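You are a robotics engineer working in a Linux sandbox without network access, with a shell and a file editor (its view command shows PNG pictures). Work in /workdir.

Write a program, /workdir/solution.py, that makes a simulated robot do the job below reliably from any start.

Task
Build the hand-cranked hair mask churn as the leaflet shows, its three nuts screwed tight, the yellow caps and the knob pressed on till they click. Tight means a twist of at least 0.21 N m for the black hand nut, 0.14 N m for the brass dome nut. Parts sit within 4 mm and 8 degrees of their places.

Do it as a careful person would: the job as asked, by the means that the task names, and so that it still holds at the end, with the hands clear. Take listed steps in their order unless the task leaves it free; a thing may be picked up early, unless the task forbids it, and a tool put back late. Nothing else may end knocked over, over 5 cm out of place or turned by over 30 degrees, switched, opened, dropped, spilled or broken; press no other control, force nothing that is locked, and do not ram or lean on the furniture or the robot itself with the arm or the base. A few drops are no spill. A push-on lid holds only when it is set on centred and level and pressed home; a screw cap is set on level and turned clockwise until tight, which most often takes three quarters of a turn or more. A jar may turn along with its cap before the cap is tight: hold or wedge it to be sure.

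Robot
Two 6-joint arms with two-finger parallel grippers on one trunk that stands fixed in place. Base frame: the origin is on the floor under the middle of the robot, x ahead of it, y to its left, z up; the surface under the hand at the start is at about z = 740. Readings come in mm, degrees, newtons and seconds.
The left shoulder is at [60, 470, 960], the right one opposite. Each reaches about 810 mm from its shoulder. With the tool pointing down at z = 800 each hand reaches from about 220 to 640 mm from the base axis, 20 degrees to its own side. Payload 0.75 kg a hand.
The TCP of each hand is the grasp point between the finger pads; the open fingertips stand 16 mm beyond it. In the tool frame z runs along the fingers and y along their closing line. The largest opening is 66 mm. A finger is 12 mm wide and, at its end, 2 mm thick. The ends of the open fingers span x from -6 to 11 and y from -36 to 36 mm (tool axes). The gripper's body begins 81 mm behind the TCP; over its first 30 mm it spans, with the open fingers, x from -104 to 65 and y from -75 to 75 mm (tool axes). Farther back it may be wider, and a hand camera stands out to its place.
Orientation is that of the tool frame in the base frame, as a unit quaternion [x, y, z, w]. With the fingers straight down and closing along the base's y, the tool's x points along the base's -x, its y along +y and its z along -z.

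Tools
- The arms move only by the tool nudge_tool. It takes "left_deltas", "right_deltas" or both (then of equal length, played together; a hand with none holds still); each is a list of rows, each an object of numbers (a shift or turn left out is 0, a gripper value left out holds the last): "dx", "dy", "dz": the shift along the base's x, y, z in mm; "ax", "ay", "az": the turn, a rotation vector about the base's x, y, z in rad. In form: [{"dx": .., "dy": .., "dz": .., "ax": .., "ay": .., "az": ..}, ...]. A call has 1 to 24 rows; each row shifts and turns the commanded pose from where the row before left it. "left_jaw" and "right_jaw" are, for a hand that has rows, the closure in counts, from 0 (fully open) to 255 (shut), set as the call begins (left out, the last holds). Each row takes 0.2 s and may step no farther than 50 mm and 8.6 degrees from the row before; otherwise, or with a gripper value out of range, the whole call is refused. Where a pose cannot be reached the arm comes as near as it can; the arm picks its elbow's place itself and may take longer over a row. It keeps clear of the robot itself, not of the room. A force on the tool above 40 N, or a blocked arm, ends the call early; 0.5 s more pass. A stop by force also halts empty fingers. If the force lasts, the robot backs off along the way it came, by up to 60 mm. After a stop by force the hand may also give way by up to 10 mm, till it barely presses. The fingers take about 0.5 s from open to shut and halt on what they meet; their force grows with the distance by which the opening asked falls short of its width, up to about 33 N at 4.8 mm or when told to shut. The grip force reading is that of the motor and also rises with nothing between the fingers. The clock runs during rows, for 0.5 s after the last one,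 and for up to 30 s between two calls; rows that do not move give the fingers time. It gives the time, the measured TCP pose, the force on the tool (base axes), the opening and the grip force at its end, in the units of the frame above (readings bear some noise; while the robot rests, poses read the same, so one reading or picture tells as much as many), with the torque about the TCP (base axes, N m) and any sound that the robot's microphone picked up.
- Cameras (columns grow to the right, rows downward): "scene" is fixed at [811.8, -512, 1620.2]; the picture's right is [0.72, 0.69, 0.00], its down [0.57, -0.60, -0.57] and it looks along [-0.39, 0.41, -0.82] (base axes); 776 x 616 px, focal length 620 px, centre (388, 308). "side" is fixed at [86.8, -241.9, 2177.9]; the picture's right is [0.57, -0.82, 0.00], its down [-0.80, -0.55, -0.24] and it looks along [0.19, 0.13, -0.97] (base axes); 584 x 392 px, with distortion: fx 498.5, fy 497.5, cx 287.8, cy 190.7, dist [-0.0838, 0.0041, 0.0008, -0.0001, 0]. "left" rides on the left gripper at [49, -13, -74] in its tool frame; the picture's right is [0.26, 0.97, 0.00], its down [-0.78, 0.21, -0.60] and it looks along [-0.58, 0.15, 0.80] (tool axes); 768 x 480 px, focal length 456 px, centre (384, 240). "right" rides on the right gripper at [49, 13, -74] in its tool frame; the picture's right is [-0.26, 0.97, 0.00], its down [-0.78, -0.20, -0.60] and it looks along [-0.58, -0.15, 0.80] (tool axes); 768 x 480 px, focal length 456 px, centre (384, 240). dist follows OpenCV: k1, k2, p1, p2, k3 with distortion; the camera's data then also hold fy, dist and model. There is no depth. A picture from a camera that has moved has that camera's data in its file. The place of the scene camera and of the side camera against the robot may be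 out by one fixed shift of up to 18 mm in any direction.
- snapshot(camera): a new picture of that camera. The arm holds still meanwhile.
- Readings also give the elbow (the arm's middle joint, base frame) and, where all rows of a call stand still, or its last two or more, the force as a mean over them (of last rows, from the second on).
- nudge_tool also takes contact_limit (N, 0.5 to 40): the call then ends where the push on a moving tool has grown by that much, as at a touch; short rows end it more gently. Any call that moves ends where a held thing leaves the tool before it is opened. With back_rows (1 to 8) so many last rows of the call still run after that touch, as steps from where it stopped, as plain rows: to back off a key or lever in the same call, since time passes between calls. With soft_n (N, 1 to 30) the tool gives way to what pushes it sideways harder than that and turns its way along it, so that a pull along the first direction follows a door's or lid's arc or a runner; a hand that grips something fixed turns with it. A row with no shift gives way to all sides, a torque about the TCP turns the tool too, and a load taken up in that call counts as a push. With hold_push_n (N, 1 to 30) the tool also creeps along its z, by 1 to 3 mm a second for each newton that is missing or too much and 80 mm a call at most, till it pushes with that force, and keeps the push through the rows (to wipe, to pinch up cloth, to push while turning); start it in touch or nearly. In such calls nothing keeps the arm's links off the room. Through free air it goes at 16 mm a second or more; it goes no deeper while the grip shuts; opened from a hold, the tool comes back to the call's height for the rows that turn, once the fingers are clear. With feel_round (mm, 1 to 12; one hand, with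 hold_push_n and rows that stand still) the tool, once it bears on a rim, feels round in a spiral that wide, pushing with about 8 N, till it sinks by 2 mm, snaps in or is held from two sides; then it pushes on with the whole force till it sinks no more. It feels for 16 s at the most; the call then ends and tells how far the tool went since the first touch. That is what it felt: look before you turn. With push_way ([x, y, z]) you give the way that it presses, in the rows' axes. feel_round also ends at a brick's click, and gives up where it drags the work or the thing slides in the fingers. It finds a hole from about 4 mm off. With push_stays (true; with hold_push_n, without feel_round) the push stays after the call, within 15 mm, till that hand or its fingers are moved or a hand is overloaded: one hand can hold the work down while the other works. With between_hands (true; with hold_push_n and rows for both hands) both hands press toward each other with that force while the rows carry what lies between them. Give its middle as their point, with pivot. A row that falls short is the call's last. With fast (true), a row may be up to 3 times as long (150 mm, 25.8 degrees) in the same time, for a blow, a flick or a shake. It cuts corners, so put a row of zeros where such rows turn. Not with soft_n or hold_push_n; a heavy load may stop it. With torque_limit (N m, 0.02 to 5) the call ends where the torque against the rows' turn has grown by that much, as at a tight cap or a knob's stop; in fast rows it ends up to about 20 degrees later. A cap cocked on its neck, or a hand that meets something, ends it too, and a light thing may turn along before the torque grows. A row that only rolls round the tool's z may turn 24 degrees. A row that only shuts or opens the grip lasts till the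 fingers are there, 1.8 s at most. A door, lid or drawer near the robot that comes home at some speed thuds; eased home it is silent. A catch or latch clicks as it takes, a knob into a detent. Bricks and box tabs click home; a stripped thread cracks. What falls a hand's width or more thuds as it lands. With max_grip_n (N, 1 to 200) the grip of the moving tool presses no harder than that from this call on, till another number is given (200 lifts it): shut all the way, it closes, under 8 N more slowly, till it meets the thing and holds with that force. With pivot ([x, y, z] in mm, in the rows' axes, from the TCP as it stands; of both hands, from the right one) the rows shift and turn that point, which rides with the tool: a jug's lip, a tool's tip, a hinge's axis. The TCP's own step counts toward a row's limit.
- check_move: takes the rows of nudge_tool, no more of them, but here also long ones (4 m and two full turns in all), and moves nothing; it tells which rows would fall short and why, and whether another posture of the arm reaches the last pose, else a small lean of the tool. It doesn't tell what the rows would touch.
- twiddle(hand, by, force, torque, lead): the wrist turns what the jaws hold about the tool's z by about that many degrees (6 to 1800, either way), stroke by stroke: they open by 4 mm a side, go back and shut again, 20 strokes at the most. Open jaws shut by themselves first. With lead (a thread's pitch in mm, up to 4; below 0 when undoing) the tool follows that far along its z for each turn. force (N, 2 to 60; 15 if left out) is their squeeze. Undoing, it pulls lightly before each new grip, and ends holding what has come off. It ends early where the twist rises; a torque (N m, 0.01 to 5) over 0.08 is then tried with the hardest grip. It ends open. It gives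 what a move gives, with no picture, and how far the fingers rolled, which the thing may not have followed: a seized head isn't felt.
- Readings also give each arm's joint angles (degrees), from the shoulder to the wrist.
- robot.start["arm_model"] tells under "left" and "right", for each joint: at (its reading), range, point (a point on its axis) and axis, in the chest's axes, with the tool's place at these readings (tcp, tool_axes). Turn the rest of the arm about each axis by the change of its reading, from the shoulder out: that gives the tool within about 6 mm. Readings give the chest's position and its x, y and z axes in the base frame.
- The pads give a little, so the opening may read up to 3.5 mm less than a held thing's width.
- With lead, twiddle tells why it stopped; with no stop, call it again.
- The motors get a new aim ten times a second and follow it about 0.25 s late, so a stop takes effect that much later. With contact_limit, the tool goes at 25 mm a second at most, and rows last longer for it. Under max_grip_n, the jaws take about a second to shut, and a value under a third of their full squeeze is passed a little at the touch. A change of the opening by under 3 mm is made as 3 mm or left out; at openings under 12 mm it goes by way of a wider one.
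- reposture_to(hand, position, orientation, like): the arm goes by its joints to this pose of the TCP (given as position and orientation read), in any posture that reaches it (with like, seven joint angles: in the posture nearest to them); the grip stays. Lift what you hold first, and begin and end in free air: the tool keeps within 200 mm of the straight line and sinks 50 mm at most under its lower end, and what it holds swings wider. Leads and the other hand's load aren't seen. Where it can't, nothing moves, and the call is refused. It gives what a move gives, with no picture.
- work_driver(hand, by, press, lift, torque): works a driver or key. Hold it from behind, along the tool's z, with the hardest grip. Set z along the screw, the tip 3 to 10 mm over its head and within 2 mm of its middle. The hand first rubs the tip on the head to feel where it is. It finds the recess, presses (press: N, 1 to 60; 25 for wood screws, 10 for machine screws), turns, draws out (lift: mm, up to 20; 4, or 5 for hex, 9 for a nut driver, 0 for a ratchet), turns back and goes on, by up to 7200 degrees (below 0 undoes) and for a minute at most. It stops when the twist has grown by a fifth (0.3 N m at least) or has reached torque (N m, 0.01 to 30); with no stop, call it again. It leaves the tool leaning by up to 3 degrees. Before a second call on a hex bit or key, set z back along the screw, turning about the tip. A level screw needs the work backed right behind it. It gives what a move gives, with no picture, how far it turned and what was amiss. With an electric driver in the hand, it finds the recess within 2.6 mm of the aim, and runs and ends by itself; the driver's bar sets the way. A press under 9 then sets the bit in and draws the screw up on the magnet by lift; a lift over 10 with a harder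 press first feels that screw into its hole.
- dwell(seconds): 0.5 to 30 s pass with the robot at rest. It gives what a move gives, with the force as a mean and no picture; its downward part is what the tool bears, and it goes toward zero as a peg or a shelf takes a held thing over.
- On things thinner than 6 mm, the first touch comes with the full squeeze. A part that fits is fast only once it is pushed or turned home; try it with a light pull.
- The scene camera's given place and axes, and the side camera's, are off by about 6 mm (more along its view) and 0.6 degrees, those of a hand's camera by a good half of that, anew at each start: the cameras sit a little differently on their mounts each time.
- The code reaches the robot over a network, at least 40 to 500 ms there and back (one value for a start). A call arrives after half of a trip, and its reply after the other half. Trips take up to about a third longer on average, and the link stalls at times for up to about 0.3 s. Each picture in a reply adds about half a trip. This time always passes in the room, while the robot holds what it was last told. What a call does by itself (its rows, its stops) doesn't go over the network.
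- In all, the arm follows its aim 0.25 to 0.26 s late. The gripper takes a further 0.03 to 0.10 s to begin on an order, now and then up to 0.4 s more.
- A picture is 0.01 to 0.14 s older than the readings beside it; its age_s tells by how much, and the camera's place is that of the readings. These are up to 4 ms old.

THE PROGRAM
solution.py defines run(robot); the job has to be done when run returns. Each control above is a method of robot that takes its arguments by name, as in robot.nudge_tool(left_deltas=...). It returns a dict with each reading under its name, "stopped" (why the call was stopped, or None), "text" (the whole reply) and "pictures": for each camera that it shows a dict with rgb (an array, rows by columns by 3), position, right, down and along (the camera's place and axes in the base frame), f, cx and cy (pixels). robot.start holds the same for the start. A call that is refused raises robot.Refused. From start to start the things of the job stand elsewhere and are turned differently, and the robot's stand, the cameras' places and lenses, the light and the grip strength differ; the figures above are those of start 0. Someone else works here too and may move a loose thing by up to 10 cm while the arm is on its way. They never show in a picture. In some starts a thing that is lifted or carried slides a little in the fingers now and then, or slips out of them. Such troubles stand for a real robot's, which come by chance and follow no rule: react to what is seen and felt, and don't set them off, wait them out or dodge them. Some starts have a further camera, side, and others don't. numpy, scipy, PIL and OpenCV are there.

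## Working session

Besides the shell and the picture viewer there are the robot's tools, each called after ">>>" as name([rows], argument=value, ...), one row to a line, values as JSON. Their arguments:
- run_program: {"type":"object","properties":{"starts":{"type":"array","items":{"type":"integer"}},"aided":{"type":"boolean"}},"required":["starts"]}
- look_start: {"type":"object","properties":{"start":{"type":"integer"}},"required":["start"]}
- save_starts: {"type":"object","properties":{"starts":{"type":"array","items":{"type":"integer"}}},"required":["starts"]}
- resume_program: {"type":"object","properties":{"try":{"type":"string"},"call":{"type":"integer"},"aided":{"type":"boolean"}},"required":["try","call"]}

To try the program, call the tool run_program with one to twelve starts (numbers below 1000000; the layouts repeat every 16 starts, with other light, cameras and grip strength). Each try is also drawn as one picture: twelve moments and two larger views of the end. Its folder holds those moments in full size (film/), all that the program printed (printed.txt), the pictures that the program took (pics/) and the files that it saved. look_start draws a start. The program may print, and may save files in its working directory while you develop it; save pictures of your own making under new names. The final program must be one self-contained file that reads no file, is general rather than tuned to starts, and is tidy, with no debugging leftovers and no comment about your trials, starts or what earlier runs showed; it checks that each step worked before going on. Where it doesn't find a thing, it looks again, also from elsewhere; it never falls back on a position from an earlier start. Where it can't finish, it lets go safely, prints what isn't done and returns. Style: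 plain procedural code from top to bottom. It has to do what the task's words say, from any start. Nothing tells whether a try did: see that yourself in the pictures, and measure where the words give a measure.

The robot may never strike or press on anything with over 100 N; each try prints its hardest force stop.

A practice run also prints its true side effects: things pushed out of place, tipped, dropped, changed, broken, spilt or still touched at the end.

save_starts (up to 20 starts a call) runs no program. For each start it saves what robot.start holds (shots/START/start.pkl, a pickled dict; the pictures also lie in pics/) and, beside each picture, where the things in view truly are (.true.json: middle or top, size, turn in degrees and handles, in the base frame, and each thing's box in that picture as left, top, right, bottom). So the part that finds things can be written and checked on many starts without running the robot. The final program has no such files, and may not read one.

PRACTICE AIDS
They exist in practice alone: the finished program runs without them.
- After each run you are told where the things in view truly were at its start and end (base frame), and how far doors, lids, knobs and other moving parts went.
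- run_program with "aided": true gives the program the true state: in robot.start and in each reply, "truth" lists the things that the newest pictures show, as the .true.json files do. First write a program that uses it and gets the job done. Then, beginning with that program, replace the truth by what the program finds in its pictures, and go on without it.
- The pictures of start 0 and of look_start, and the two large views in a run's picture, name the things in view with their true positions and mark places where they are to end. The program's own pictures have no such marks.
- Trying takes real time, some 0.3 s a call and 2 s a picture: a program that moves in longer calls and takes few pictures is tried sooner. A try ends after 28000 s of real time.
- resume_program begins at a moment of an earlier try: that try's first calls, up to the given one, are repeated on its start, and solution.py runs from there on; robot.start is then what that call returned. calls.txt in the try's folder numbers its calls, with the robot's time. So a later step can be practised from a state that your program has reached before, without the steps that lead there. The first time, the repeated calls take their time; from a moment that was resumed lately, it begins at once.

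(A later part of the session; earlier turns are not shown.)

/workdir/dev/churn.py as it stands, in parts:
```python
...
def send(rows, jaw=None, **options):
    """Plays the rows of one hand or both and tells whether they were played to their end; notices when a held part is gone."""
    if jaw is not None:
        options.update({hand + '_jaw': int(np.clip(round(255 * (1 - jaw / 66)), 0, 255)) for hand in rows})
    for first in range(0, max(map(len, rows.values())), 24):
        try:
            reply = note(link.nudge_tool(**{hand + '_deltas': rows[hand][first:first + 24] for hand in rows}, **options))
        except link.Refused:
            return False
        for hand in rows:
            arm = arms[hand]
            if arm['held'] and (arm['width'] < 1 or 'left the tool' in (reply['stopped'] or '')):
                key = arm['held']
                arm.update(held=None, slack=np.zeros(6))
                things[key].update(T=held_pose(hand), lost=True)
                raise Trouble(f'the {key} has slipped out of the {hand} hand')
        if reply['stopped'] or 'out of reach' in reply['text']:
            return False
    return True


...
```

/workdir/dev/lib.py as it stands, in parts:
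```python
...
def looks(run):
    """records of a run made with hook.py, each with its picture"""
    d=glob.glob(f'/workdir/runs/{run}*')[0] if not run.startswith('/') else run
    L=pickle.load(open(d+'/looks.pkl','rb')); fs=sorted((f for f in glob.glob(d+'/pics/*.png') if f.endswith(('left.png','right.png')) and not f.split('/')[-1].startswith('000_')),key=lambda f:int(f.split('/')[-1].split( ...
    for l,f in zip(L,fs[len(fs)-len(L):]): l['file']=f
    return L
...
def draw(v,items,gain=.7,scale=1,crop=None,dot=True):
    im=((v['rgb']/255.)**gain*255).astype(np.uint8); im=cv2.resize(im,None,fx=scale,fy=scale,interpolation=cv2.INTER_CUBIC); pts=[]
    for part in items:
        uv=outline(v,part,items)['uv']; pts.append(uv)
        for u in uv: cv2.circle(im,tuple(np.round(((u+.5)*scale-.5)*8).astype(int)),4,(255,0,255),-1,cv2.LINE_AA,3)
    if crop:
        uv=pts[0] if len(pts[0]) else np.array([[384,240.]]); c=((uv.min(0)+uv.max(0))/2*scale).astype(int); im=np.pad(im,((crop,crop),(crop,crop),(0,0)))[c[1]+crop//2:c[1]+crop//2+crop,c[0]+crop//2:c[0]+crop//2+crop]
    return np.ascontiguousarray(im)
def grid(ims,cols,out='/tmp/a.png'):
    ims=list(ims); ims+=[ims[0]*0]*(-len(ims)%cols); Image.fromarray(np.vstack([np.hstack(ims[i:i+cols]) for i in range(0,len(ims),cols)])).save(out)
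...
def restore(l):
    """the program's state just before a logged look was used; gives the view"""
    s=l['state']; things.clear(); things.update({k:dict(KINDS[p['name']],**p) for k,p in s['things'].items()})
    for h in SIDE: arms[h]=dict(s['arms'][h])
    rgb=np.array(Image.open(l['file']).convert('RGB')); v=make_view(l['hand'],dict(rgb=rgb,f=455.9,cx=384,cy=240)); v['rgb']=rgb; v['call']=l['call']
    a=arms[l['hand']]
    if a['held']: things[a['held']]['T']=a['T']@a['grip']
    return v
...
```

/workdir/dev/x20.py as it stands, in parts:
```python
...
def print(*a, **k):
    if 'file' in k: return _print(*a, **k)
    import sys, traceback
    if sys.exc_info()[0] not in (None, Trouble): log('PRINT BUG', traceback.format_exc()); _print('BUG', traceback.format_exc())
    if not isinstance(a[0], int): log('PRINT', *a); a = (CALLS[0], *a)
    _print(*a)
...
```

View /workdir/runs/041_start57/film.png

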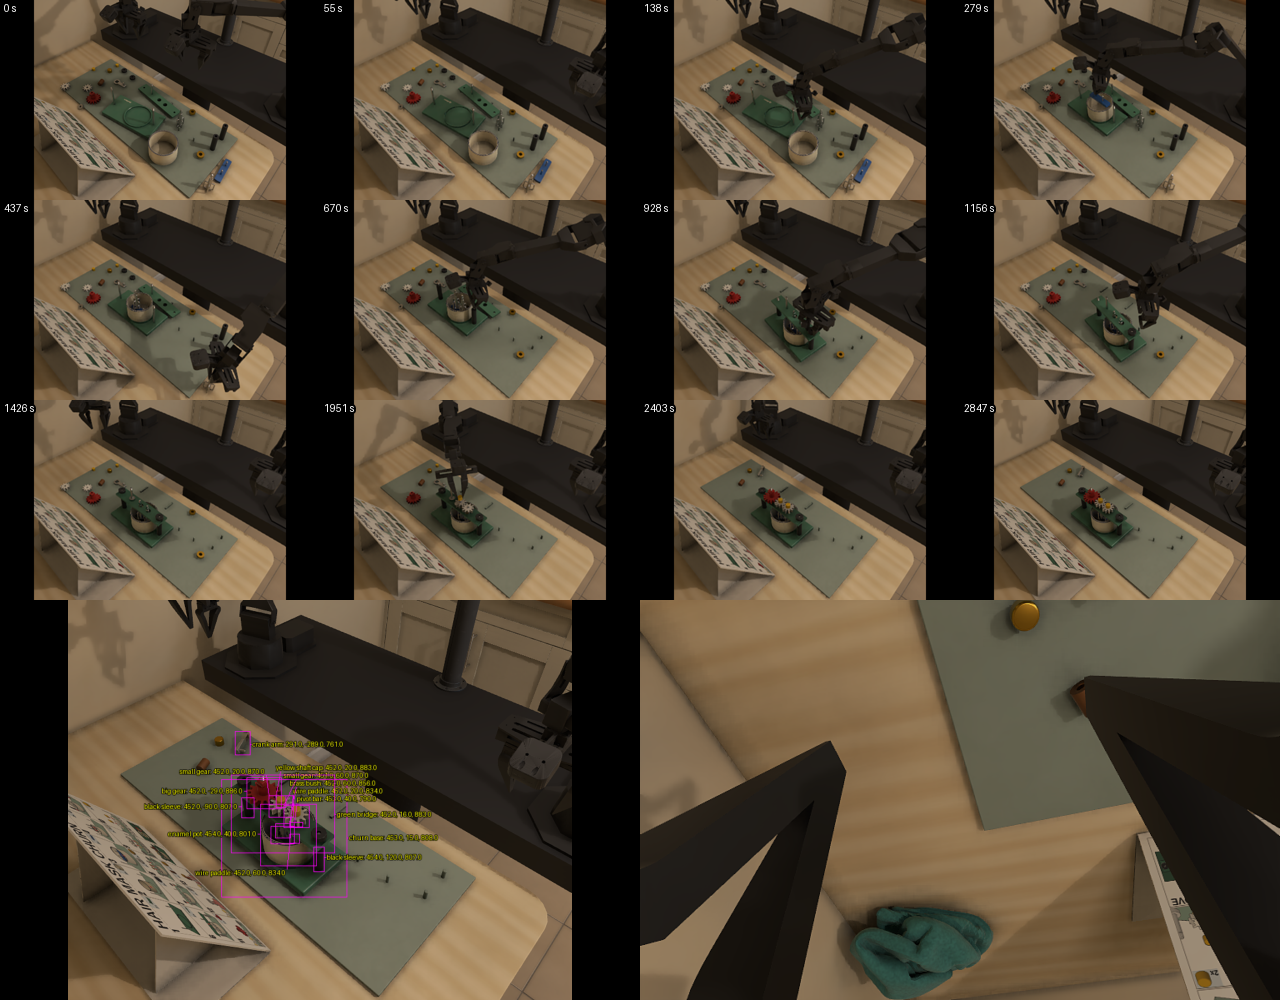

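View /workdir/runs/041_start58/film.png

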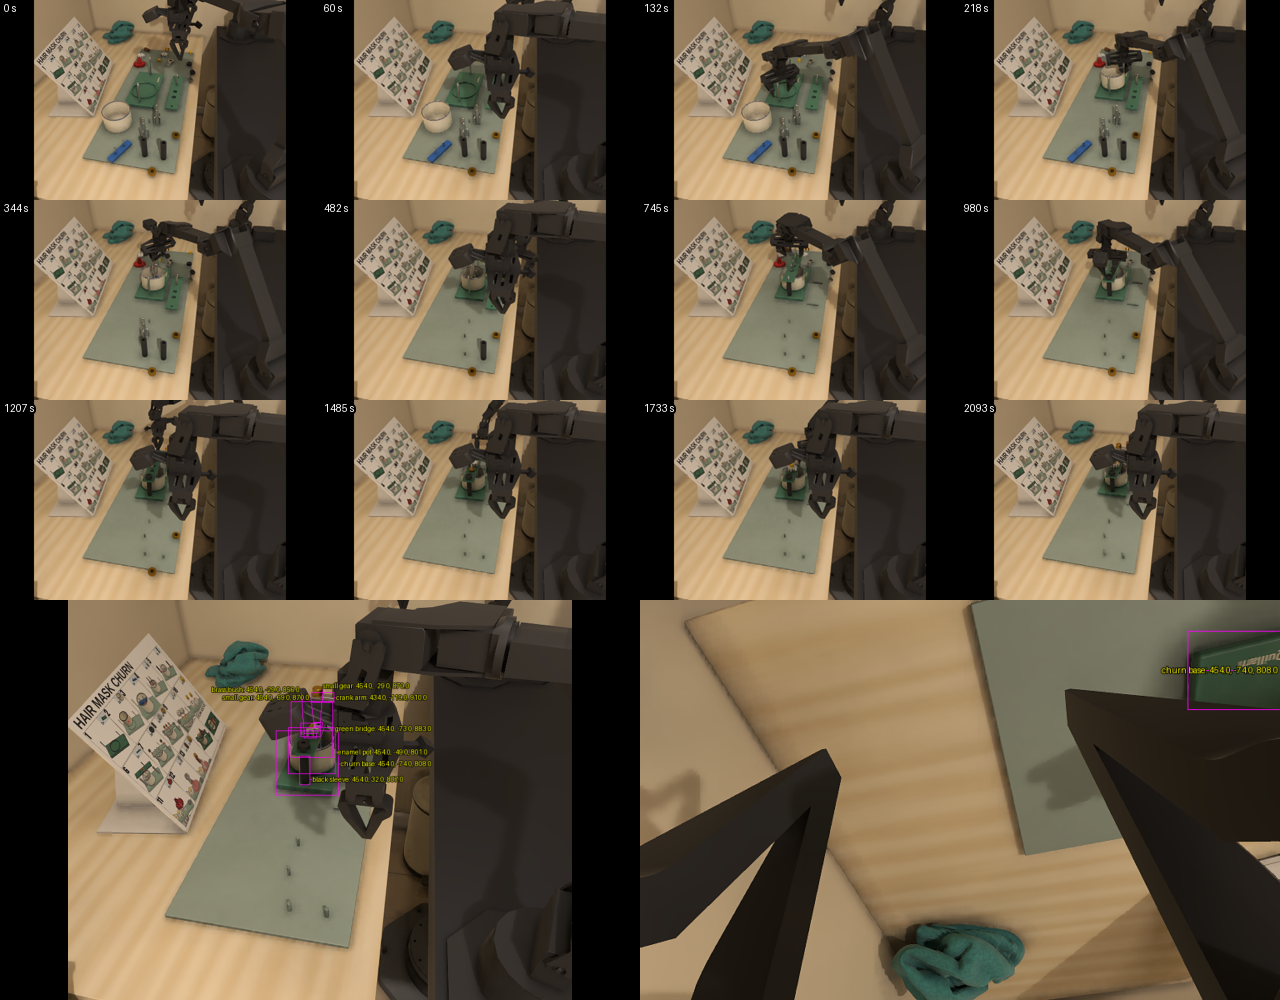

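```bash
cd /workdir; cat src/s2_shapes.py | sed -n 40,117p; cat dev/lib.py; cat dev/v.py; ls runs/041_start57 | head -20; ls runs/041_start57/pics | tail -70 | head -30
```

```text
def solid(outline, z0, z1, holes=(), top=0., foot=0., steel=False):
    """An upright prism; top and foot round its edges off (None: that edge is not looked for)."""
    s = dict(outline=outline, z0=z0, z1=z1, holes=holes, top=top, foot=foot, steel=steel)
    if any('corners' in o for o in (outline, *holes)):
        low = outline['p'].min(0) - 3
        size = outline['p'].max(0) + 3 - low
        scale = min(6., 900 / size.max())
        mask = np.zeros((size * scale).astype(int)[::-1] + 1, np.uint8)
        for o in (outline, *holes):
            cv2.fillPoly(mask, [np.int32((o.get('corners', o['p']) - low) * scale * 16)], int(o is outline), shift=4)
        s.update(mask=cv2.erode(mask, np.ones((5, 5))), low=low, scale=scale)
    return s


def pin(r, z0, z1, x=0., chamfer=1.5):
    return [solid(circle(r, x), z0, z1 - chamfer, steel=True),
            solid(circle(r - chamfer, x), z1 - chamfer, z1, foot=None, steel=True)]


def wire_loops(reach, z0, z1, r):
    ends = [((6, z0), (reach - 3, z0)), ((reach, z0 + 3), (reach, z1 - 3)), ((6, z1), (reach - 3, z1))]
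    return [dict(rod=[rot_z(k * np.pi / 2) @ [x, 0, z] for x, z in pair], r=r, steel=True) for k in range(4) for pair in ends]


def kind(name, colour, solids, **facts):
    """A kind of part. It looks the same after a turn by period degrees (0: after any) and can rest at the tilts in rests."""
    skin = []
    for s in solids:
        if 'rod' in s:
            skin.append(np.linspace(*s['rod'], 6) * [1.1, 1.1, 1])
        else:
            rim = s['outline']['p'][::max(1, round(3 / np.median(norm(np.diff(s['outline']['p'], axis=0)))))]
            skin += [np.c_[rim, np.full(len(rim), z)] for z in np.linspace(s['z0'], s['z1'], int((s['z1'] - s['z0']) / 8) + 2)]
    skin = np.vstack(skin)
    middle = (skin.min(0) + skin.max(0)) / 2
    return dict(dict(count=1, period=0, rests=(0,), name=name, colour=colour, solids=solids, skin=skin, middle=middle, height=skin[:, 2].max(),
                     size=norm(skin - middle).max()), **facts)


def moved(part, motion):
    return dict(part, T=motion @ part['T'])


def middle(part):
    return apply(part['T'], part['middle'])


KINDS = {k['name']: k for k in (
    kind('mat', 'mat', [solid(box(800, 320, step=5), -8, 0, top=2.5, foot=None)], period=180),
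    kind('base', 'green', [solid(box(250, 130, step=3), 0, 18, top=5.3, foot=6.5), solid(circle(59.4, 25), 18, 22.8, [circle(54.7, 25)]),
                  *pin(4, 18, 120, 105), *pin(4, 18, 120, -105)], period=360),
    kind('pot', 'cream', [solid(circle(54), 0, 3.6, top=None, foot=2.4), solid(circle(51), 3.5, 3.7, foot=None),
                          solid(circle(54), 3.6, 66.6, [circle(51)], top=None, foot=None), solid(circle(54), 66.6, 69, [circle(51)]),
                          solid(circle(53.3), 69, 70, [circle(51.5)], foot=None)]),
    kind('bar', 'blue', [solid(arc_ended(49.5, 24), 0, 11), *pin(3, 11, 40, 20), *pin(3, 11, 40, -20)], period=180),
    kind('paddle', 'steel', [solid(circle(5.9), 0, 82), solid(box(7.5, 7.5), 82, 94.1), *pin(3.5, 94.1, 103, chamfer=1),
                    *wire_loops(16.35, 6.5, 48.4, 1.9)], count=2, period=90, rests=(0, 90)),
    kind('sleeve', 'black', [solid(circle(10), 0, 82, [circle(4.4)])], count=2, rests=(0, 90)),
    kind('bridge', 'green', [solid(box(240, 50, step=2), 0, 8, [circle(4.4, 105), circle(4.4, -105), circle(9.5, 5), circle(9.5, 45)]),
                    *pin(4, 8, 71, -45)], period=360),
    kind('nut', 'black', [solid(circle(7.7), 0, 4, [circle(4.3)]), solid(lobed(14.5, .5, 8), 4, 15.9, [circle(4.3)], top=1.7, foot=1.25),
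                 solid(circle(13.07), 15.9, 16, [circle(4.3)], foot=None)], count=2, period=45, rests=(0, 180)),
    kind('collar', 'steel', [solid(circle(12), 0, 8, [circle(4.4)])]),
    kind('bush', 'brass', [solid(circle(8.9), 0, 6.5, [circle(6.4)]), solid(circle(14), 6.5, 14.5, [circle(6.4)])], count=2,
         rests=(0, 54, 90, 180)),
    kind('gear', 'white', [solid(toothed(10, [(14.8, 2.46), (19.7, 2.7), (23.5, .83)]), 0, 12, [box(8.6, 8.6)])], count=2,
         period=180, teeth=10),
    kind('cap', 'yellow', [solid(circle(9), 0, 11, [circle(3.5)], top=None), solid(circle(9), 8, 14, top=2.2, foot=None)],
         count=2, rests=(0, 90, 180)),
    kind('big gear', 'red', [solid(toothed(15, [(24.85, 2.5), (29.8, 2.65), (33.5, .83)]), 0, 12), solid(circle(12), 12, 34),
                      solid(box(15.5, 15.5), 34, 44, [circle(4.4)])], period=360, teeth=15),
    kind('crank', 'steel', [solid(circle(15.9), 0, 10, [box(16.6, 16.6)]), solid(box(41, 17.5, 33.5), 0, 9.1, top=1),
                   *pin(4, 9.1, 26, 45)], period=360),
    kind('knob', 'brown', [solid(circle(11), 0, 28, [circle(5)], top=None), solid(circle(11), 24, 32, top=3, foot=None)],
         rests=(0, 90, 180)),
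    kind('dome nut', 'brass', [solid(circle(11.8), 0, 14, [circle(4.3)], top=None), solid(circle(11.8), 10, 17, top=2.7, foot=None)],
         rests=(0, 90, 180)))}
import sys,pickle,json,glob; sys.path.insert(0,'/workdir/dev')
import churn as C
from churn import *
from PIL import Image
np.set_printoptions(linewidth=200,suppress=True,precision=2)
def reset():
    for h in SIDE: arms[h]=dict(mount=MOUNT[h],slack=np.zeros(6),held=None,width=66); set_errors(h,np.zeros(12))
reset()
def looks(run):
    """records of a run made with hook.py, each with its picture"""
    d=glob.glob(f'/workdir/runs/{run}*')[0] if not run.startswith('/') else run
    L=pickle.load(open(d+'/looks.pkl','rb')); fs=sorted((f for f in glob.glob(d+'/pics/*.png') if f.endswith(('left.png','right.png')) and not f.split('/')[-1].startswith('000_')),key=lambda f:int(f.split('/')[-1].split('_')[0]))
    for l,f in zip(L,fs[len(fs)-len(L):]): l['file']=f
    return L
def old(run):
    out=[]
    for s in pickle.load(open(f'/workdir/runs/{run}/shots.pkl','rb')):
        h=s['cam']; p=s['pic']; u,_,vt=np.linalg.svd(np.transpose([p['right'],p['down'],p['along']]))
        out.append(dict(hand=h,read=solve_chain(h,pose(u@vt,p['position'])@inverse(MOUNT[h])),width=s['r'][h+'_width'],tag=s['tag'],rgb=p['rgb']))
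    return out
def view_of(l,logged=False):
    h=l['hand']; a=arms[h]
    if logged: set_errors(h,l['errors']); a['mount']=l['mount']
    a['width']=l['width']; a['q']=l['read']; a['T']=tool_at(h,a['q'])
    rgb=l['rgb'] if 'rgb' in l else np.array(Image.open(l['file']).convert('RGB'))
    v=make_view(h,dict(rgb=rgb,f=455.9,cx=384,cy=240)); v['rgb']=rgb; v['tag']=l['tag']; return v
def draw(v,items,gain=.7,scale=1,crop=None,dot=True):
    im=((v['rgb']/255.)**gain*255).astype(np.uint8); im=cv2.resize(im,None,fx=scale,fy=scale,interpolation=cv2.INTER_CUBIC); pts=[]
    for part in items:
        uv=outline(v,part,items)['uv']; pts.append(uv)
        for u in uv: cv2.circle(im,tuple(np.round(((u+.5)*scale-.5)*8).astype(int)),4,(255,0,255),-1,cv2.LINE_AA,3)
    if crop:
        uv=pts[0] if len(pts[0]) else np.array([[384,240.]]); c=((uv.min(0)+uv.max(0))/2*scale).astype(int); im=np.pad(im,((crop,crop),(crop,crop),(0,0)))[c[1]+crop//2:c[1]+crop//2+crop,c[0]+crop//2:c[0]+crop//2+crop]
    return np.ascontiguousarray(im)
def grid(ims,cols,out='/tmp/a.png'):
    ims=list(ims); ims+=[ims[0]*0]*(-len(ims)%cols); Image.fromarray(np.vstack([np.hstack(ims[i:i+cols]) for i in range(0,len(ims),cols)])).save(out)
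def truth(start): return json.load(open(f'/workdir/shots/{start%16}/pics/000_scene.true.json'))['things']
def dims_step(build,par,obs,free,reach=1.5,prior=.7,eps=.1,par0=None,spread=(3,3,3,.05,.05,.05)):
    """one Gauss-Newton step on dimensions; obs: list of [view, T, others]; each view's pose is free"""
    keys=list(free); sh=kind('x','',build(par)); alt=[kind('x','',build({**par,k:par[k]+eps})) for k in keys]; H=np.eye(len(keys))/prior**2; g=np.zeros(len(keys)); qs=[]
    if par0: g-=np.array([par[k]-par0[k] for k in keys])/prior**2
    for o in obs:
        v,T=o[0],o[1]; others=o[2] if len(o)>2 else ()
        m,q,n,_=fit([v],[dict(sh,T=T)],T[:3,3],spread,others,reaches=(reach,reach)); o[1]=T=m@T; qs.append(q)
        L=outline(v,dict(sh,T=T),others)
        if len(L['uv'])<20: continue
        d,s=seek(v,L,reach); A=sensitivity(v,L,T[:3,3]); B=[]
        for a in alt:
            M=outline(v,dict(a,T=T),others); D=norm(L['points'][:,None]-M['points'][None])+5*(L['solid'][:,None]!=M['solid'][None])+2*(1-L['n']@M['n'].T); j=D.argmin(1); ok=D[np.arange(len(j)),j]<1.2
            b=((M['uv'][j]-L['uv'])*unit(L['n']+M['n'][j])).sum(1)/eps; B.append(np.where(ok,b,0))
        B=np.array(B).T; w=s*(1+L['contour'])/(1+(d/(.5*reach))**2)**2/(2*reach**2)
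        Haa=A.T@(A*w[:,None])+np.diag(np.array(spread,float)**-2); Hab=A.T@(B*w[:,None]); K=np.linalg.solve(Haa,Hab)
        H+=B.T@(B*w[:,None])-Hab.T@K; g+=B.T@(w*d)-K.T@(A.T@(w*d))
    x=np.linalg.solve(H,g); sd=np.sqrt(np.diag(np.linalg.inv(H)))
    for k,a in zip(keys,x): par[k]=round(float(par[k]+np.clip(a,-.6,.6)),3)
    return np.array(qs),dict(zip(keys,sd.round(2)))

import os
NAME={'churn base':'base','enamel pot':'pot','pivot bar':'bar','wire paddle':'paddle','black sleeve':'sleeve','brass bush':'bush','small gear':'gear','green bridge':'bridge','steel collar':'collar','big gear':'big gear','crank arm':'crank','yellow shaft cap':'cap'}
def surveys(): return sorted(glob.glob('/workdir/runs/012_*')+glob.glob('/workdir/runs/013_*'),key=lambda r:int(r.split('start')[1])%16)
def start_of(r): return int(r.split('start')[1])
def true_parts(start,flat=True):
    out=[]
    for t in truth(start):
        k=KINDS[NAME[t['name']]]
        if t['tilt']>0.5 and flat: continue
        R=rot_z((t['yaw']+180*(k['name'] in('base','bridge')))*DEG); c=np.array(t['centre']); p=c-R@k['middle']; p[2]=t['foot_top_z'][0]; out.append(dict(k,T=pose(R,p),tilt=t['tilt'],centre=c))
    s=[t for t in truth(start) if t['name']=='black sleeve'][0]['centre']
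    return [dict(KINDS['mat'],T=at(s[0]+48,s[1]-350,748,np.pi/2),tilt=0)]+out
def load_survey(r,tags=('survey',)):
    reset(); L=[l for l in looks(r) if l['tag'] in tags]; V=[view_of(l) for l in L]
    for h in SIDE: measure_mount(h,[v for v in V if v['hand']==h and v['tag']=='survey'])
    return [view_of(l) for l in L]
def load_found(r,skip=()):
    V=load_survey(r); things.clear()
    for h,c in pickle.load(open(r+'/cal.pkl','rb')).items(): arms[h].update(c); set_errors(h,c['errors'])
    for v in V: aim_view(v)
    for k,(n,T) in pickle.load(open(r+'/found.pkl','rb')).items():
        if n not in skip: things[k]=dict(KINDS[n],T=T)
    return V
def restore(l):
    """the program's state just before a logged look was used; gives the view"""
    s=l['state']; things.clear(); things.update({k:dict(KINDS[p['name']],**p) for k,p in s['things'].items()})
    for h in SIDE: arms[h]=dict(s['arms'][h])
    rgb=np.array(Image.open(l['file']).convert('RGB')); v=make_view(l['hand'],dict(rgb=rgb,f=455.9,cx=384,cy=240)); v['rgb']=rgb; v['call']=l['call']
    a=arms[l['hand']]
    if a['held']: things[a['held']]['T']=a['T']@a['grip']
    return v
def view_at(run,call): return restore([l for l in looks(run) if l['call']==call][0])
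# usage: v.py run [call numbers or a-b] : sheet of overlays
import sys,glob; from PIL import Image; import numpy as np
d=glob.glob(f'/workdir/runs/{sys.argv[1]}*')[0]; fs=sorted(glob.glob(d+'/v*.jpg')); num=lambda f:int(f[-8:-4]); out=[]
for a in sys.argv[2:]:
    lo,hi=(map(int,a.split('-')) if '-' in a else (int(a),int(a))); out+=[f for f in fs if lo<=num(f)<=hi]
out=out or fs; cols=1 if len(out)==1 else 2 if len(out)<=4 else 3; w=768 if cols<3 else 600
ims=[np.array(Image.open(f).resize((w,w*5//8),Image.LANCZOS)) for f in out[:12]]; ims+=[ims[0]*0]*(-len(ims)%cols)
Image.fromarray(np.vstack([np.hstack(ims[i:i+cols]) for i in range(0,len(ims),cols)])).save('/tmp/a.png')
calls.txt
film
film.png
log.txt
looks.pkl
moves.pkl
pics
printed.txt
solution.py
state_0.pkl
state_1.pkl
state_10.pkl
state_11.pkl
state_12.pkl
state_13.pkl
state_14.pkl
state_15.pkl
state_16.pkl
state_2.pkl
state_3.pkl
760_left.json
760_left.png
762_left.json
762_left.png
771_left.json
771_left.png
775_left.json
775_left.png
787_left.json
787_left.png
792_right.json
792_right.png
804_right.json
804_right.png
812_right.json
812_right.png
814_right.json
814_right.png
823_right.json
823_right.png
836_right.json
836_right.png
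843_left.json
843_left.png
847_right.json
847_right.png
849_right.json
849_right.png
852_right.json
852_right.png
```

```bash
cd /workdir/dev; export OMP_NUM_THREADS=1; cat > t_tmp.py <<'E'
from lib import *
L=[l for l in looks('041_start57') if 999<l['call']<1105]
print([(l['call'],l['hand']) for l in L])
V=[restore(l) for l in L]
ims=[draw(v,[]) for v in V[:6]]
grid(ims,2)
E
python3 t_tmp.py
```

```text
[(1004, 'right'), (1006, 'right'), (1008, 'right'), (1011, 'right'), (1013, 'right'), (1016, 'left'), (1018, 'left'), (1020, 'left'), (1022, 'left'), (1024, 'left'), (1026, 'left'), (1028, 'left'), (1030, 'left'), (1032, 'left'), (1035, 'left'), (1038, 'right'), (1040, 'right'), (1042, 'right'), (1044, 'right'), (1047, 'right'), (1049, 'right'), (1051, 'right'), (1053, 'right'), (1055, 'right'), (1058, 'right'), (1061, 'left'), (1063, 'left'), (1065, 'left'), (1067, 'left'), (1069, 'left'), (1071, 'left'), (1073, 'left'), (1075, 'left'), (1077, 'left'), (1079, 'left'), (1083, 'right'), (1085, 'right'), (1088, 'right'), (1090, 'right'), (1092, 'right'), (1094, 'right'), (1096, 'right'), (1098, 'right'), (1100, 'right'), (1102, 'right')]
```

View /tmp/a.png

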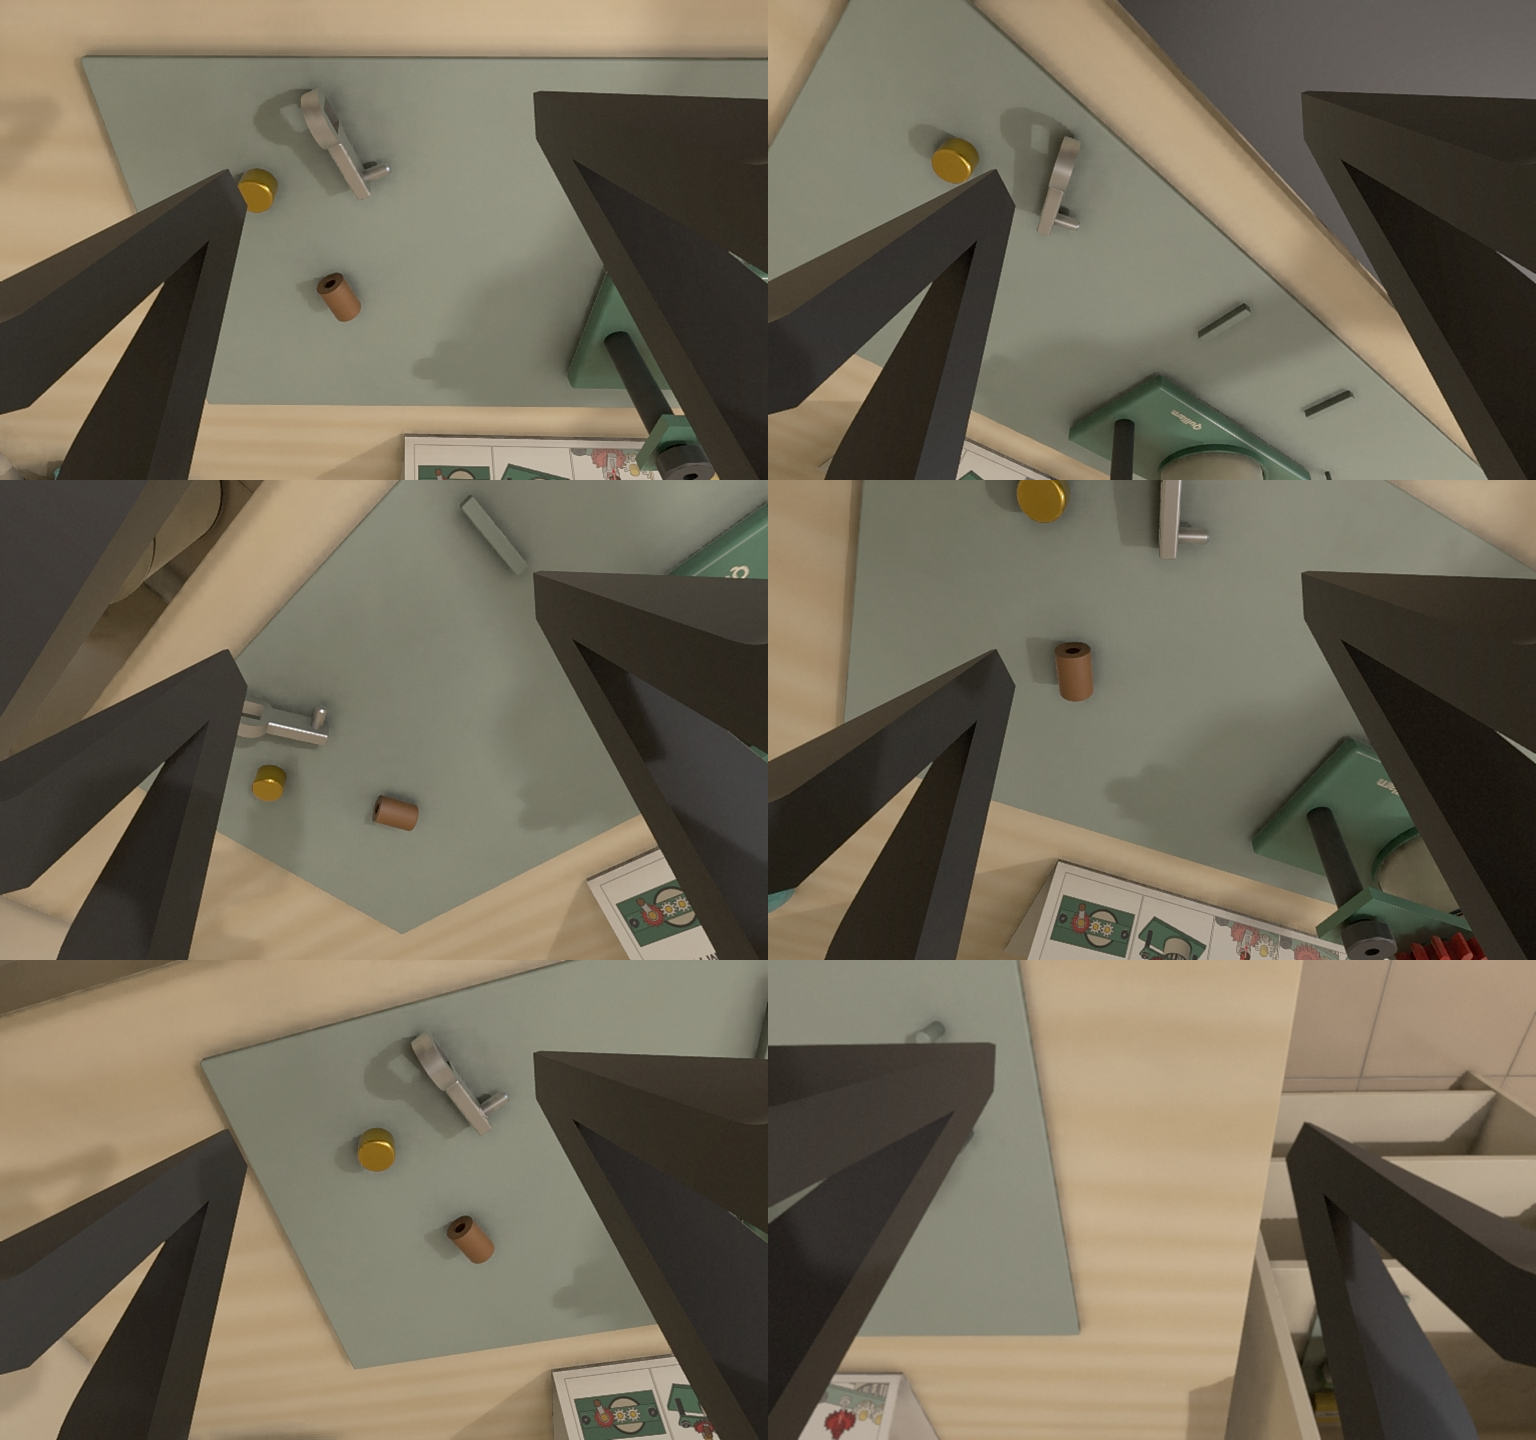

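```bash
cd /workdir; grep -H "left the tool" runs/*/log.txt | sed -E 's/nudge_tool//; s/F=.*w=/w=/' | cut -c1-200; echo; grep -H -E "slipped" runs/*/log.txt | cut -c1-150; echo; grep -H " found " runs/0[2-4]*/log.txt | cut -c1-160; for r in runs/03[3-9]* runs/04*; do echo $r $(grep -c DONE $r/log.txt); done
```

```text
runs/024_start1/log.txt:317    {'right_deltas': 11, 'torque_limit': 0.3} t=585 r p=[ 452.5 -143.7  885.4] w=0.0 g=23.2 stopped in row 3 (right hand): the held thing left the tool; the commanded pose i
runs/024_start1/log.txt:317 stroke 6 1144 [-11.6 -23.2  16. ] [-0.6 -1.6 -0.9] [0.11, -0.06, -0.03] stopped in row 3 (right hand): the held thing left the tool; the commanded pose is now the measured 
runs/026_start1/log.txt:281    {'right_deltas': 7} t=546 r p=[ 473.  -142.9  882.2] w=0.0 g=25.5 stopped in row 7 (right hand): the held thing left the tool; the commanded pose is now the measured one
runs/031_start5/log.txt:890    {'right_deltas': 18, 'torque_limit': 0.12} t=1918 r p=[437.9 -89.9 929.2] w=0.0 g=26.1 stopped in row 18 (right hand): the held thing left the tool; the commanded pose i
runs/031_start5/log.txt:890 roll 280.4 [ 0.8  0.  -0.  -0.1  0.2] M [0.08, -0.11, -0.01] tilt 0.7 stopped in row 18 (right hand): the held thing left the tool; the commanded pose is now the measured o
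runs/034_start0/log.txt:132    {'left_deltas': 24} t=350 l p=[577.3 262.6 859.8] w=0.0 g=24.1 stopped in row 6 (left hand): the held thing left the tool; the commanded pose is now the measured one 
runs/040_start56/log.txt:604    {'right_deltas': 16} t=1274 r p=[430.9 -77.  928.6] w=0.0 g=26.3 stopped in row 12 (right hand): the held thing left the tool; the commanded pose is now the measured on
runs/041_start57/log.txt:999    {'right_deltas': 24} t=2140 r p=[ 305.  -283.8  910.1] w=0.0 g=24.0 stopped in row 8 (right hand): the held thing left the tool; the commanded pose is now the measured 

runs/034_start0/log.txt:132 PRINT Trouble: the bar has slipped out of the left hand.
runs/040_start56/log.txt:604 PRINT Trouble: the bush has slipped out of the right hand.
runs/041_start57/log.txt:999 PRINT Trouble: the crank has slipped out of the right hand.

runs/031_start2/log.txt:281 found paddle 2 0.57 [345.7 157.5 798.8] tilt 0 was [335.6 167.9 799.4]
runs/031_start5/log.txt:85 found pot 0.76 [512.6 175.9 782.4] tilt 0 was [550.1 234.5 782.6]
runs/031_start5/log.txt:378 found nut 2 0.64 [ 289.  -241.4  750.7] tilt 32 was [ 288.4 -241.8  751.4]
runs/031_start5/log.txt:405 found nut 2 0.66 [ 288.7 -241.8  751.6] tilt 33 was [ 288.2 -241.4  750.9]
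runs/033_start5/log.txt:855 found crank 0.63 [483.5 -36.5 761.1] tilt 0 was [ 453.4 -179.5  761.1]
runs/033_start5/log.txt:939 found dome nut 0.83 [ 464.7 -307.9  756.3] tilt 0 was [ 453.1 -326.   756.3]
runs/033_start5/log.txt:1078 found knob 0.8 [ 411.8 -317.5  758.9] tilt 90 was [ 397.3 -337.3  758.6]
runs/034_start0/log.txt:146 found bar 0.81 [600.9 321.  766.3] tilt 8 was [561.5 268.  840.7]
runs/034_start0/log.txt:477 found nut 0.71 [ 431.9 -253.3  755.9] tilt 0 was [ 349.4 -304.   755.8]
runs/036_start19/log.txt:589 found nut 0.79 [ 551.7 -185.4  872.5] tilt 1 was [ 551.7 -185.4  872.5]
runs/036_start19/log.txt:696 found nut 0.79 [ 551.6 -185.2  872.2] tilt 1 was [ 551.6 -185.2  872.2]
runs/036_start19/log.txt:803 found nut 0.79 [ 551.6 -185.   872.5] tilt 1 was [ 551.6 -185.   872.5]
runs/037_start23/log.txt:758 found bush 0.68 [329.8 -57.  750.9] tilt 52 was [333.3 -56.8 750.6]
runs/037_start23/log.txt:903 found cap 0.76 [ 596.9 -361.2  754.6] tilt 0 was [ 543.8 -324.1  753.8]
runs/039_start46/log.txt:72 found pot 0.64 [550.2 183.8 782.9] tilt 0 was [460.1 -38.1 748. ]
runs/040_start56/log.txt:91 found pot 0.56 [508.5 223.1 783. ] tilt 0 was [550.8 137.7 782.8]
runs/040_start56/log.txt:630 found bush 0.61 [370.4   3.2 755.2] tilt 0 was [433.3 -70.6 910.8]
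runs/040_start56/log.txt:681 found bush 2 0.68 [397.  301.7 755. ] tilt 2 was [394.  311.4 755.6]
runs/040_start56/log.txt:910 found crank 0.56 [ 411.9 -262.8  760.9] tilt 0 was [ 406.8 -290.1  760.7]
runs/041_start57/log.txt:796 found gear 0.75 [ 435.3 -194.9  754.1] tilt 0 was [ 397.9 -158.5  754. ]
runs/033_start12 20
runs/033_start5 20
runs/034_start0 19
runs/034_start3 0
runs/035_start3 6
runs/035_start4 18
runs/036_start17 20
runs/036_start19 7
runs/037_start23 19
runs/037_start29 14
runs/038_start18 20
runs/038_start22 0
runs/039_start18 0
runs/039_start29 0
runs/039_start32 0
runs/039_start38 0
runs/039_start40 0
runs/039_start41 0
runs/039_start42 0
runs/039_start43 0
runs/039_start46 0
runs/039_start47 0
runs/040_start54 15
runs/040_start56 20
runs/041_start57 17
runs/041_start58 20
```

```bash
cd /workdir; cat src/s1_geometry.py; sed -n 1,40p src/s2_shapes.py; sed -n 1,95p src/s3_pictures.py
```

```text
"""Builds the hand-cranked hair mask churn with two arms and their hand cameras.

Lengths are in mm, angles in radians unless a name says degrees. A pose is a 4x4 matrix. A part's frame has its origin in the
middle of its underside and z up; the frame of the base, whose x runs towards the ring, is also that of the whole churn.
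"""
import cv2
import numpy as np
from scipy.spatial.transform import Rotation

DEG = np.pi / 180
UP = np.array([0., 0., 1.])
link = None


class Trouble(Exception):
    """A step did not work out."""


# ---------------------------------------------------------------- geometry

def rot(a, i, j):
    """The turn by one angle or many that takes axis i towards axis j."""
    R = np.zeros(np.shape(a) + (3, 3)) + np.eye(3)
    R[..., i, i] = R[..., j, j] = np.cos(a)
    R[..., j, i], R[..., i, j] = np.sin(a), -np.sin(a)
    return R


def rot_y(a):
    return rot(a, 2, 0)


def rot_z(a):
    return rot(a, 0, 1)


def turn(vector):
    return cv2.Rodrigues(np.array(vector, float))[0]


def turn_vector(R):
    return Rotation.from_matrix(R).as_rotvec()


def pose(R, p):
    T = np.zeros(np.broadcast_shapes(np.shape(R)[:-2], np.shape(p)[:-1]) + (4, 4))
    T[..., :3, :3], T[..., :3, 3], T[..., 3, 3] = R, p, 1
    return T


def at(x, y, z, yaw=0.):
    return pose(rot_z(yaw), [x, y, z])


def inverse(T):
    return np.linalg.inv(T)


def apply(T, points):
    """One pose applied to points, or many poses to the same points."""
    shift = T[..., None, :3, 3] if np.ndim(points) == 2 else T[..., :3, 3]
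    return np.asarray(points, float) @ np.swapaxes(T[..., :3, :3], -1, -2) + shift


def shifted(T, shift):
    return pose(T[..., :3, :3], T[..., :3, 3] + shift)


def twist(x, about):
    """The motion that shifts by x[:3] and turns by x[3:] about a point."""
    R = turn(x[3:])
    return pose(R, about + x[:3] - R @ about)


def untwist(motion, about):
    return np.r_[apply(motion, about) - about, turn_vector(motion[:3, :3])]


def norm(v):
    return np.linalg.norm(v, axis=-1)


def unit(v):
    return v / np.maximum(norm(v), 1e-9)[..., None]


def wrap(a, period=2 * np.pi):
    return (a + period / 2) % period - period / 2


def heading(T):
    return np.arctan2(T[1, 0] - T[0, 1], T[0, 0] + T[1, 1])


def lean(T):
    return np.arccos(np.clip(T[..., 2, 2], -1, 1))
# ---------------------------------------------------------------- shapes

def circle(r, x=0., y=0.):
    a = np.linspace(0, 2 * np.pi, int(np.clip(6 * r, 24, 120)), endpoint=False)
    n = np.c_[np.cos(a), np.sin(a)]
    return dict(p=n * r + [x, y], n=n, centre=np.array([x, y]), r=r)


def polygon(corners, step=1.):
    corners = np.array(corners, float)
    p, n = [], []
    for a, b in zip(corners, np.roll(corners, -1, 0)):
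        k = max(1, round(norm(b - a) / step))
        p.append(a + (np.arange(k)[:, None] + .5) / k * (b - a))
        n.append(np.tile(unit(b - a)[::-1] * [1, -1], (k, 1)))
    return dict(p=np.vstack(p), n=np.vstack(n), corners=corners)


def box(length, width, x=0., y=0., step=1., yaw=0.):
    corners = np.array([[-1, -1], [1, -1], [1, 1], [-1, 1]]) * [length / 2, width / 2]
    return polygon(corners @ rot_z(-yaw)[:2, :2] + [x, y], step)


def lobed(r, depth, lobes):
    a = np.arange(6 * lobes) * np.pi / 3 / lobes
    return polygon(np.c_[np.cos(a), np.sin(a)] * (r + depth * np.cos(lobes * a))[:, None], 3)


def toothed(teeth, flank):
    """The outline of a gear with a tooth on its x axis; flank lists radius and half width from root to tip."""
    tooth = np.vstack([np.array(flank) * [1, -1], flank[::-1]])
    return polygon(np.vstack([tooth @ rot_z(-2 * np.pi * k / teeth)[:2, :2] for k in range(teeth)]), 2)


def arc_ended(r, width):
    a = np.linspace(-1, 1, 5) * np.arcsin(width / 2 / r)
    arc = r * np.c_[np.cos(a), np.sin(a)]
    return polygon(np.vstack([arc, -arc]), 1.5)


# ---------------------------------------------------------------- fitting shapes to pictures

def hidden(solids, P, eye):
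    """Which of the points P the solids hide from the eye (all in their frame)."""
    D = eye - P
    D[np.abs(D) < 1e-9] = 1e-9
    out = np.zeros(len(P), bool)
    for s in solids:
        if 'rod' in s:
            continue
        ta = (s['z0'] + .15 + .7 * (s['foot'] or 0) - P[:, 2]) / D[:, 2]
        tb = (s['z1'] - .15 - .7 * (s['top'] or 0) - P[:, 2]) / D[:, 2]
        ta, tb = np.maximum(np.minimum(ta, tb), 0), np.minimum(np.maximum(ta, tb), 1)
        i = np.flatnonzero((tb > ta) & ~out)
        if not len(i):
            continue
        A, B = P[i, :2] + ta[i, None] * D[i, :2], P[i, :2] + tb[i, None] * D[i, :2]
        if 'mask' in s:
            Q = A[:, None] + np.linspace(0, 1, 11)[:, None] * (B - A)[:, None]
            Q = np.clip((Q - s['low']) * s['scale'] + .5, 0, np.array(s['mask'].shape[::-1]) - 1).astype(int)
            out[i] = s['mask'][Q[..., 1], Q[..., 0]].any(1)
        else:
            A, B = A - s['outline']['centre'], B - s['outline']['centre']
            E = B - A
            t = np.clip(-(A * E).sum(1) / ((E * E).sum(1) + 1e-9), 0, 1)
            hit = norm(A + t[:, None] * E) < s['outline']['r'] - .15 - .3 * (s['top'] or 0)
            for hole in s['holes']:
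                hit &= np.maximum(norm(A), norm(B)) > hole['r'] + .15
            out[i] = hit
    return out


def line_edge(a, b, outward):
    k = int(np.clip(norm(b - a) / 1.2, 1, 36))
    return np.c_[a + (np.arange(k)[:, None] + .5) / k * (b - a), np.tile(np.r_[unit(b - a), outward, 1], (k, 1))]


def rim_edge(outline, z, up, rounding, eye, side=1):
    """Edge points round the top (up = 1) or the underside (up = -1) of an outline, or of a hole (side = -1)."""
    p, n = outline['p'], outline['n'] * side
    rise = (eye[2] - z) * up
    a = np.arctan2(((p - eye[:2]) * n).sum(1) * np.sign(rise), abs(rise))
    zero = np.zeros(len(p))
    rows = np.c_[p - n * rounding * (1 - np.cos(a))[:, None], z - up * rounding * (1 - np.sin(a)),
                 -n[:, 1], n[:, 0], zero, n * np.cos(a)[:, None], up * np.sin(a), a > 0]
    return rows[a > 0] if rounding else rows


def edges(solids, eye):
    """The edges seen from the eye, in rows: point, tangent, direction out of the material, is it a contour, solid's number."""
    found = []
    for number, s in enumerate(solids):
        rows = []
        if 'rod' in s:
            a, b = s['rod']
            side = unit(np.cross(b - a, eye - a)) * s['r']
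            rows = [line_edge(a + d, b + d, d) for d in (side, -side)]
        else:
            o = s['outline']
            for z, up, rounding in ((s['z1'], 1, s['top']), (s['z0'], -1, s['foot'])):
                if rounding is not None:
                    rows.append(rim_edge(o, z, up, rounding, eye))
                    rows += [rim_edge(hole, z, up, 0, eye, -1) for hole in s['holes']]
            low, high = s['z0'] + (s['foot'] or 0), s['z1'] - (s['top'] or 0)
            if high - low > 2.5 and 'r' in o and norm(eye[:2] - o['centre']) > o['r']:
                d = eye[:2] - o['centre']
                for a in np.arctan2(d[1], d[0]) + np.array([-1, 1]) * np.arccos(o['r'] / norm(d)):
                    n = np.array([np.cos(a), np.sin(a), 0])
                    p = np.r_[o['centre'], 0] + o['r'] * n
                    rows.append(line_edge(p + low * UP, p + high * UP, n))
            elif high - low > 2.5 and len(o.get('corners', ())) == 4 and not s['top']:
                rows += [line_edge(np.r_[c, low], np.r_[c, high], np.r_[c, 0]) for c in o['corners']]
        rows = np.vstack(rows or [np.zeros((0, 10))])
        found.append(np.c_[rows, np.full(len(rows), number)])
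    found = np.vstack(found)
    return found[~hidden(solids, found[:, :3], eye)]


def project(view, points):
    Y = (points - view['T'][:3, 3]) @ view['T'][:3, :3]
    return Y[..., :2] / np.maximum(Y[..., 2:], 1) * view['f'] + view['centre']


def ray(view, pixel):
    d = (np.asarray(pixel) - view['centre']) / view['f']
    return np.concatenate([d, np.ones_like(d[..., :1])], -1) @ view['T'][:3, :3].T


def on_level(view, pixel, z):
    d, eye = ray(view, pixel), view['T'][:3, 3]
    return eye + d * (z - eye[2]) / np.minimum(d[..., 2:], -1e-3)


def in_picture(view, uv):
    height, width = view['free'].shape
```

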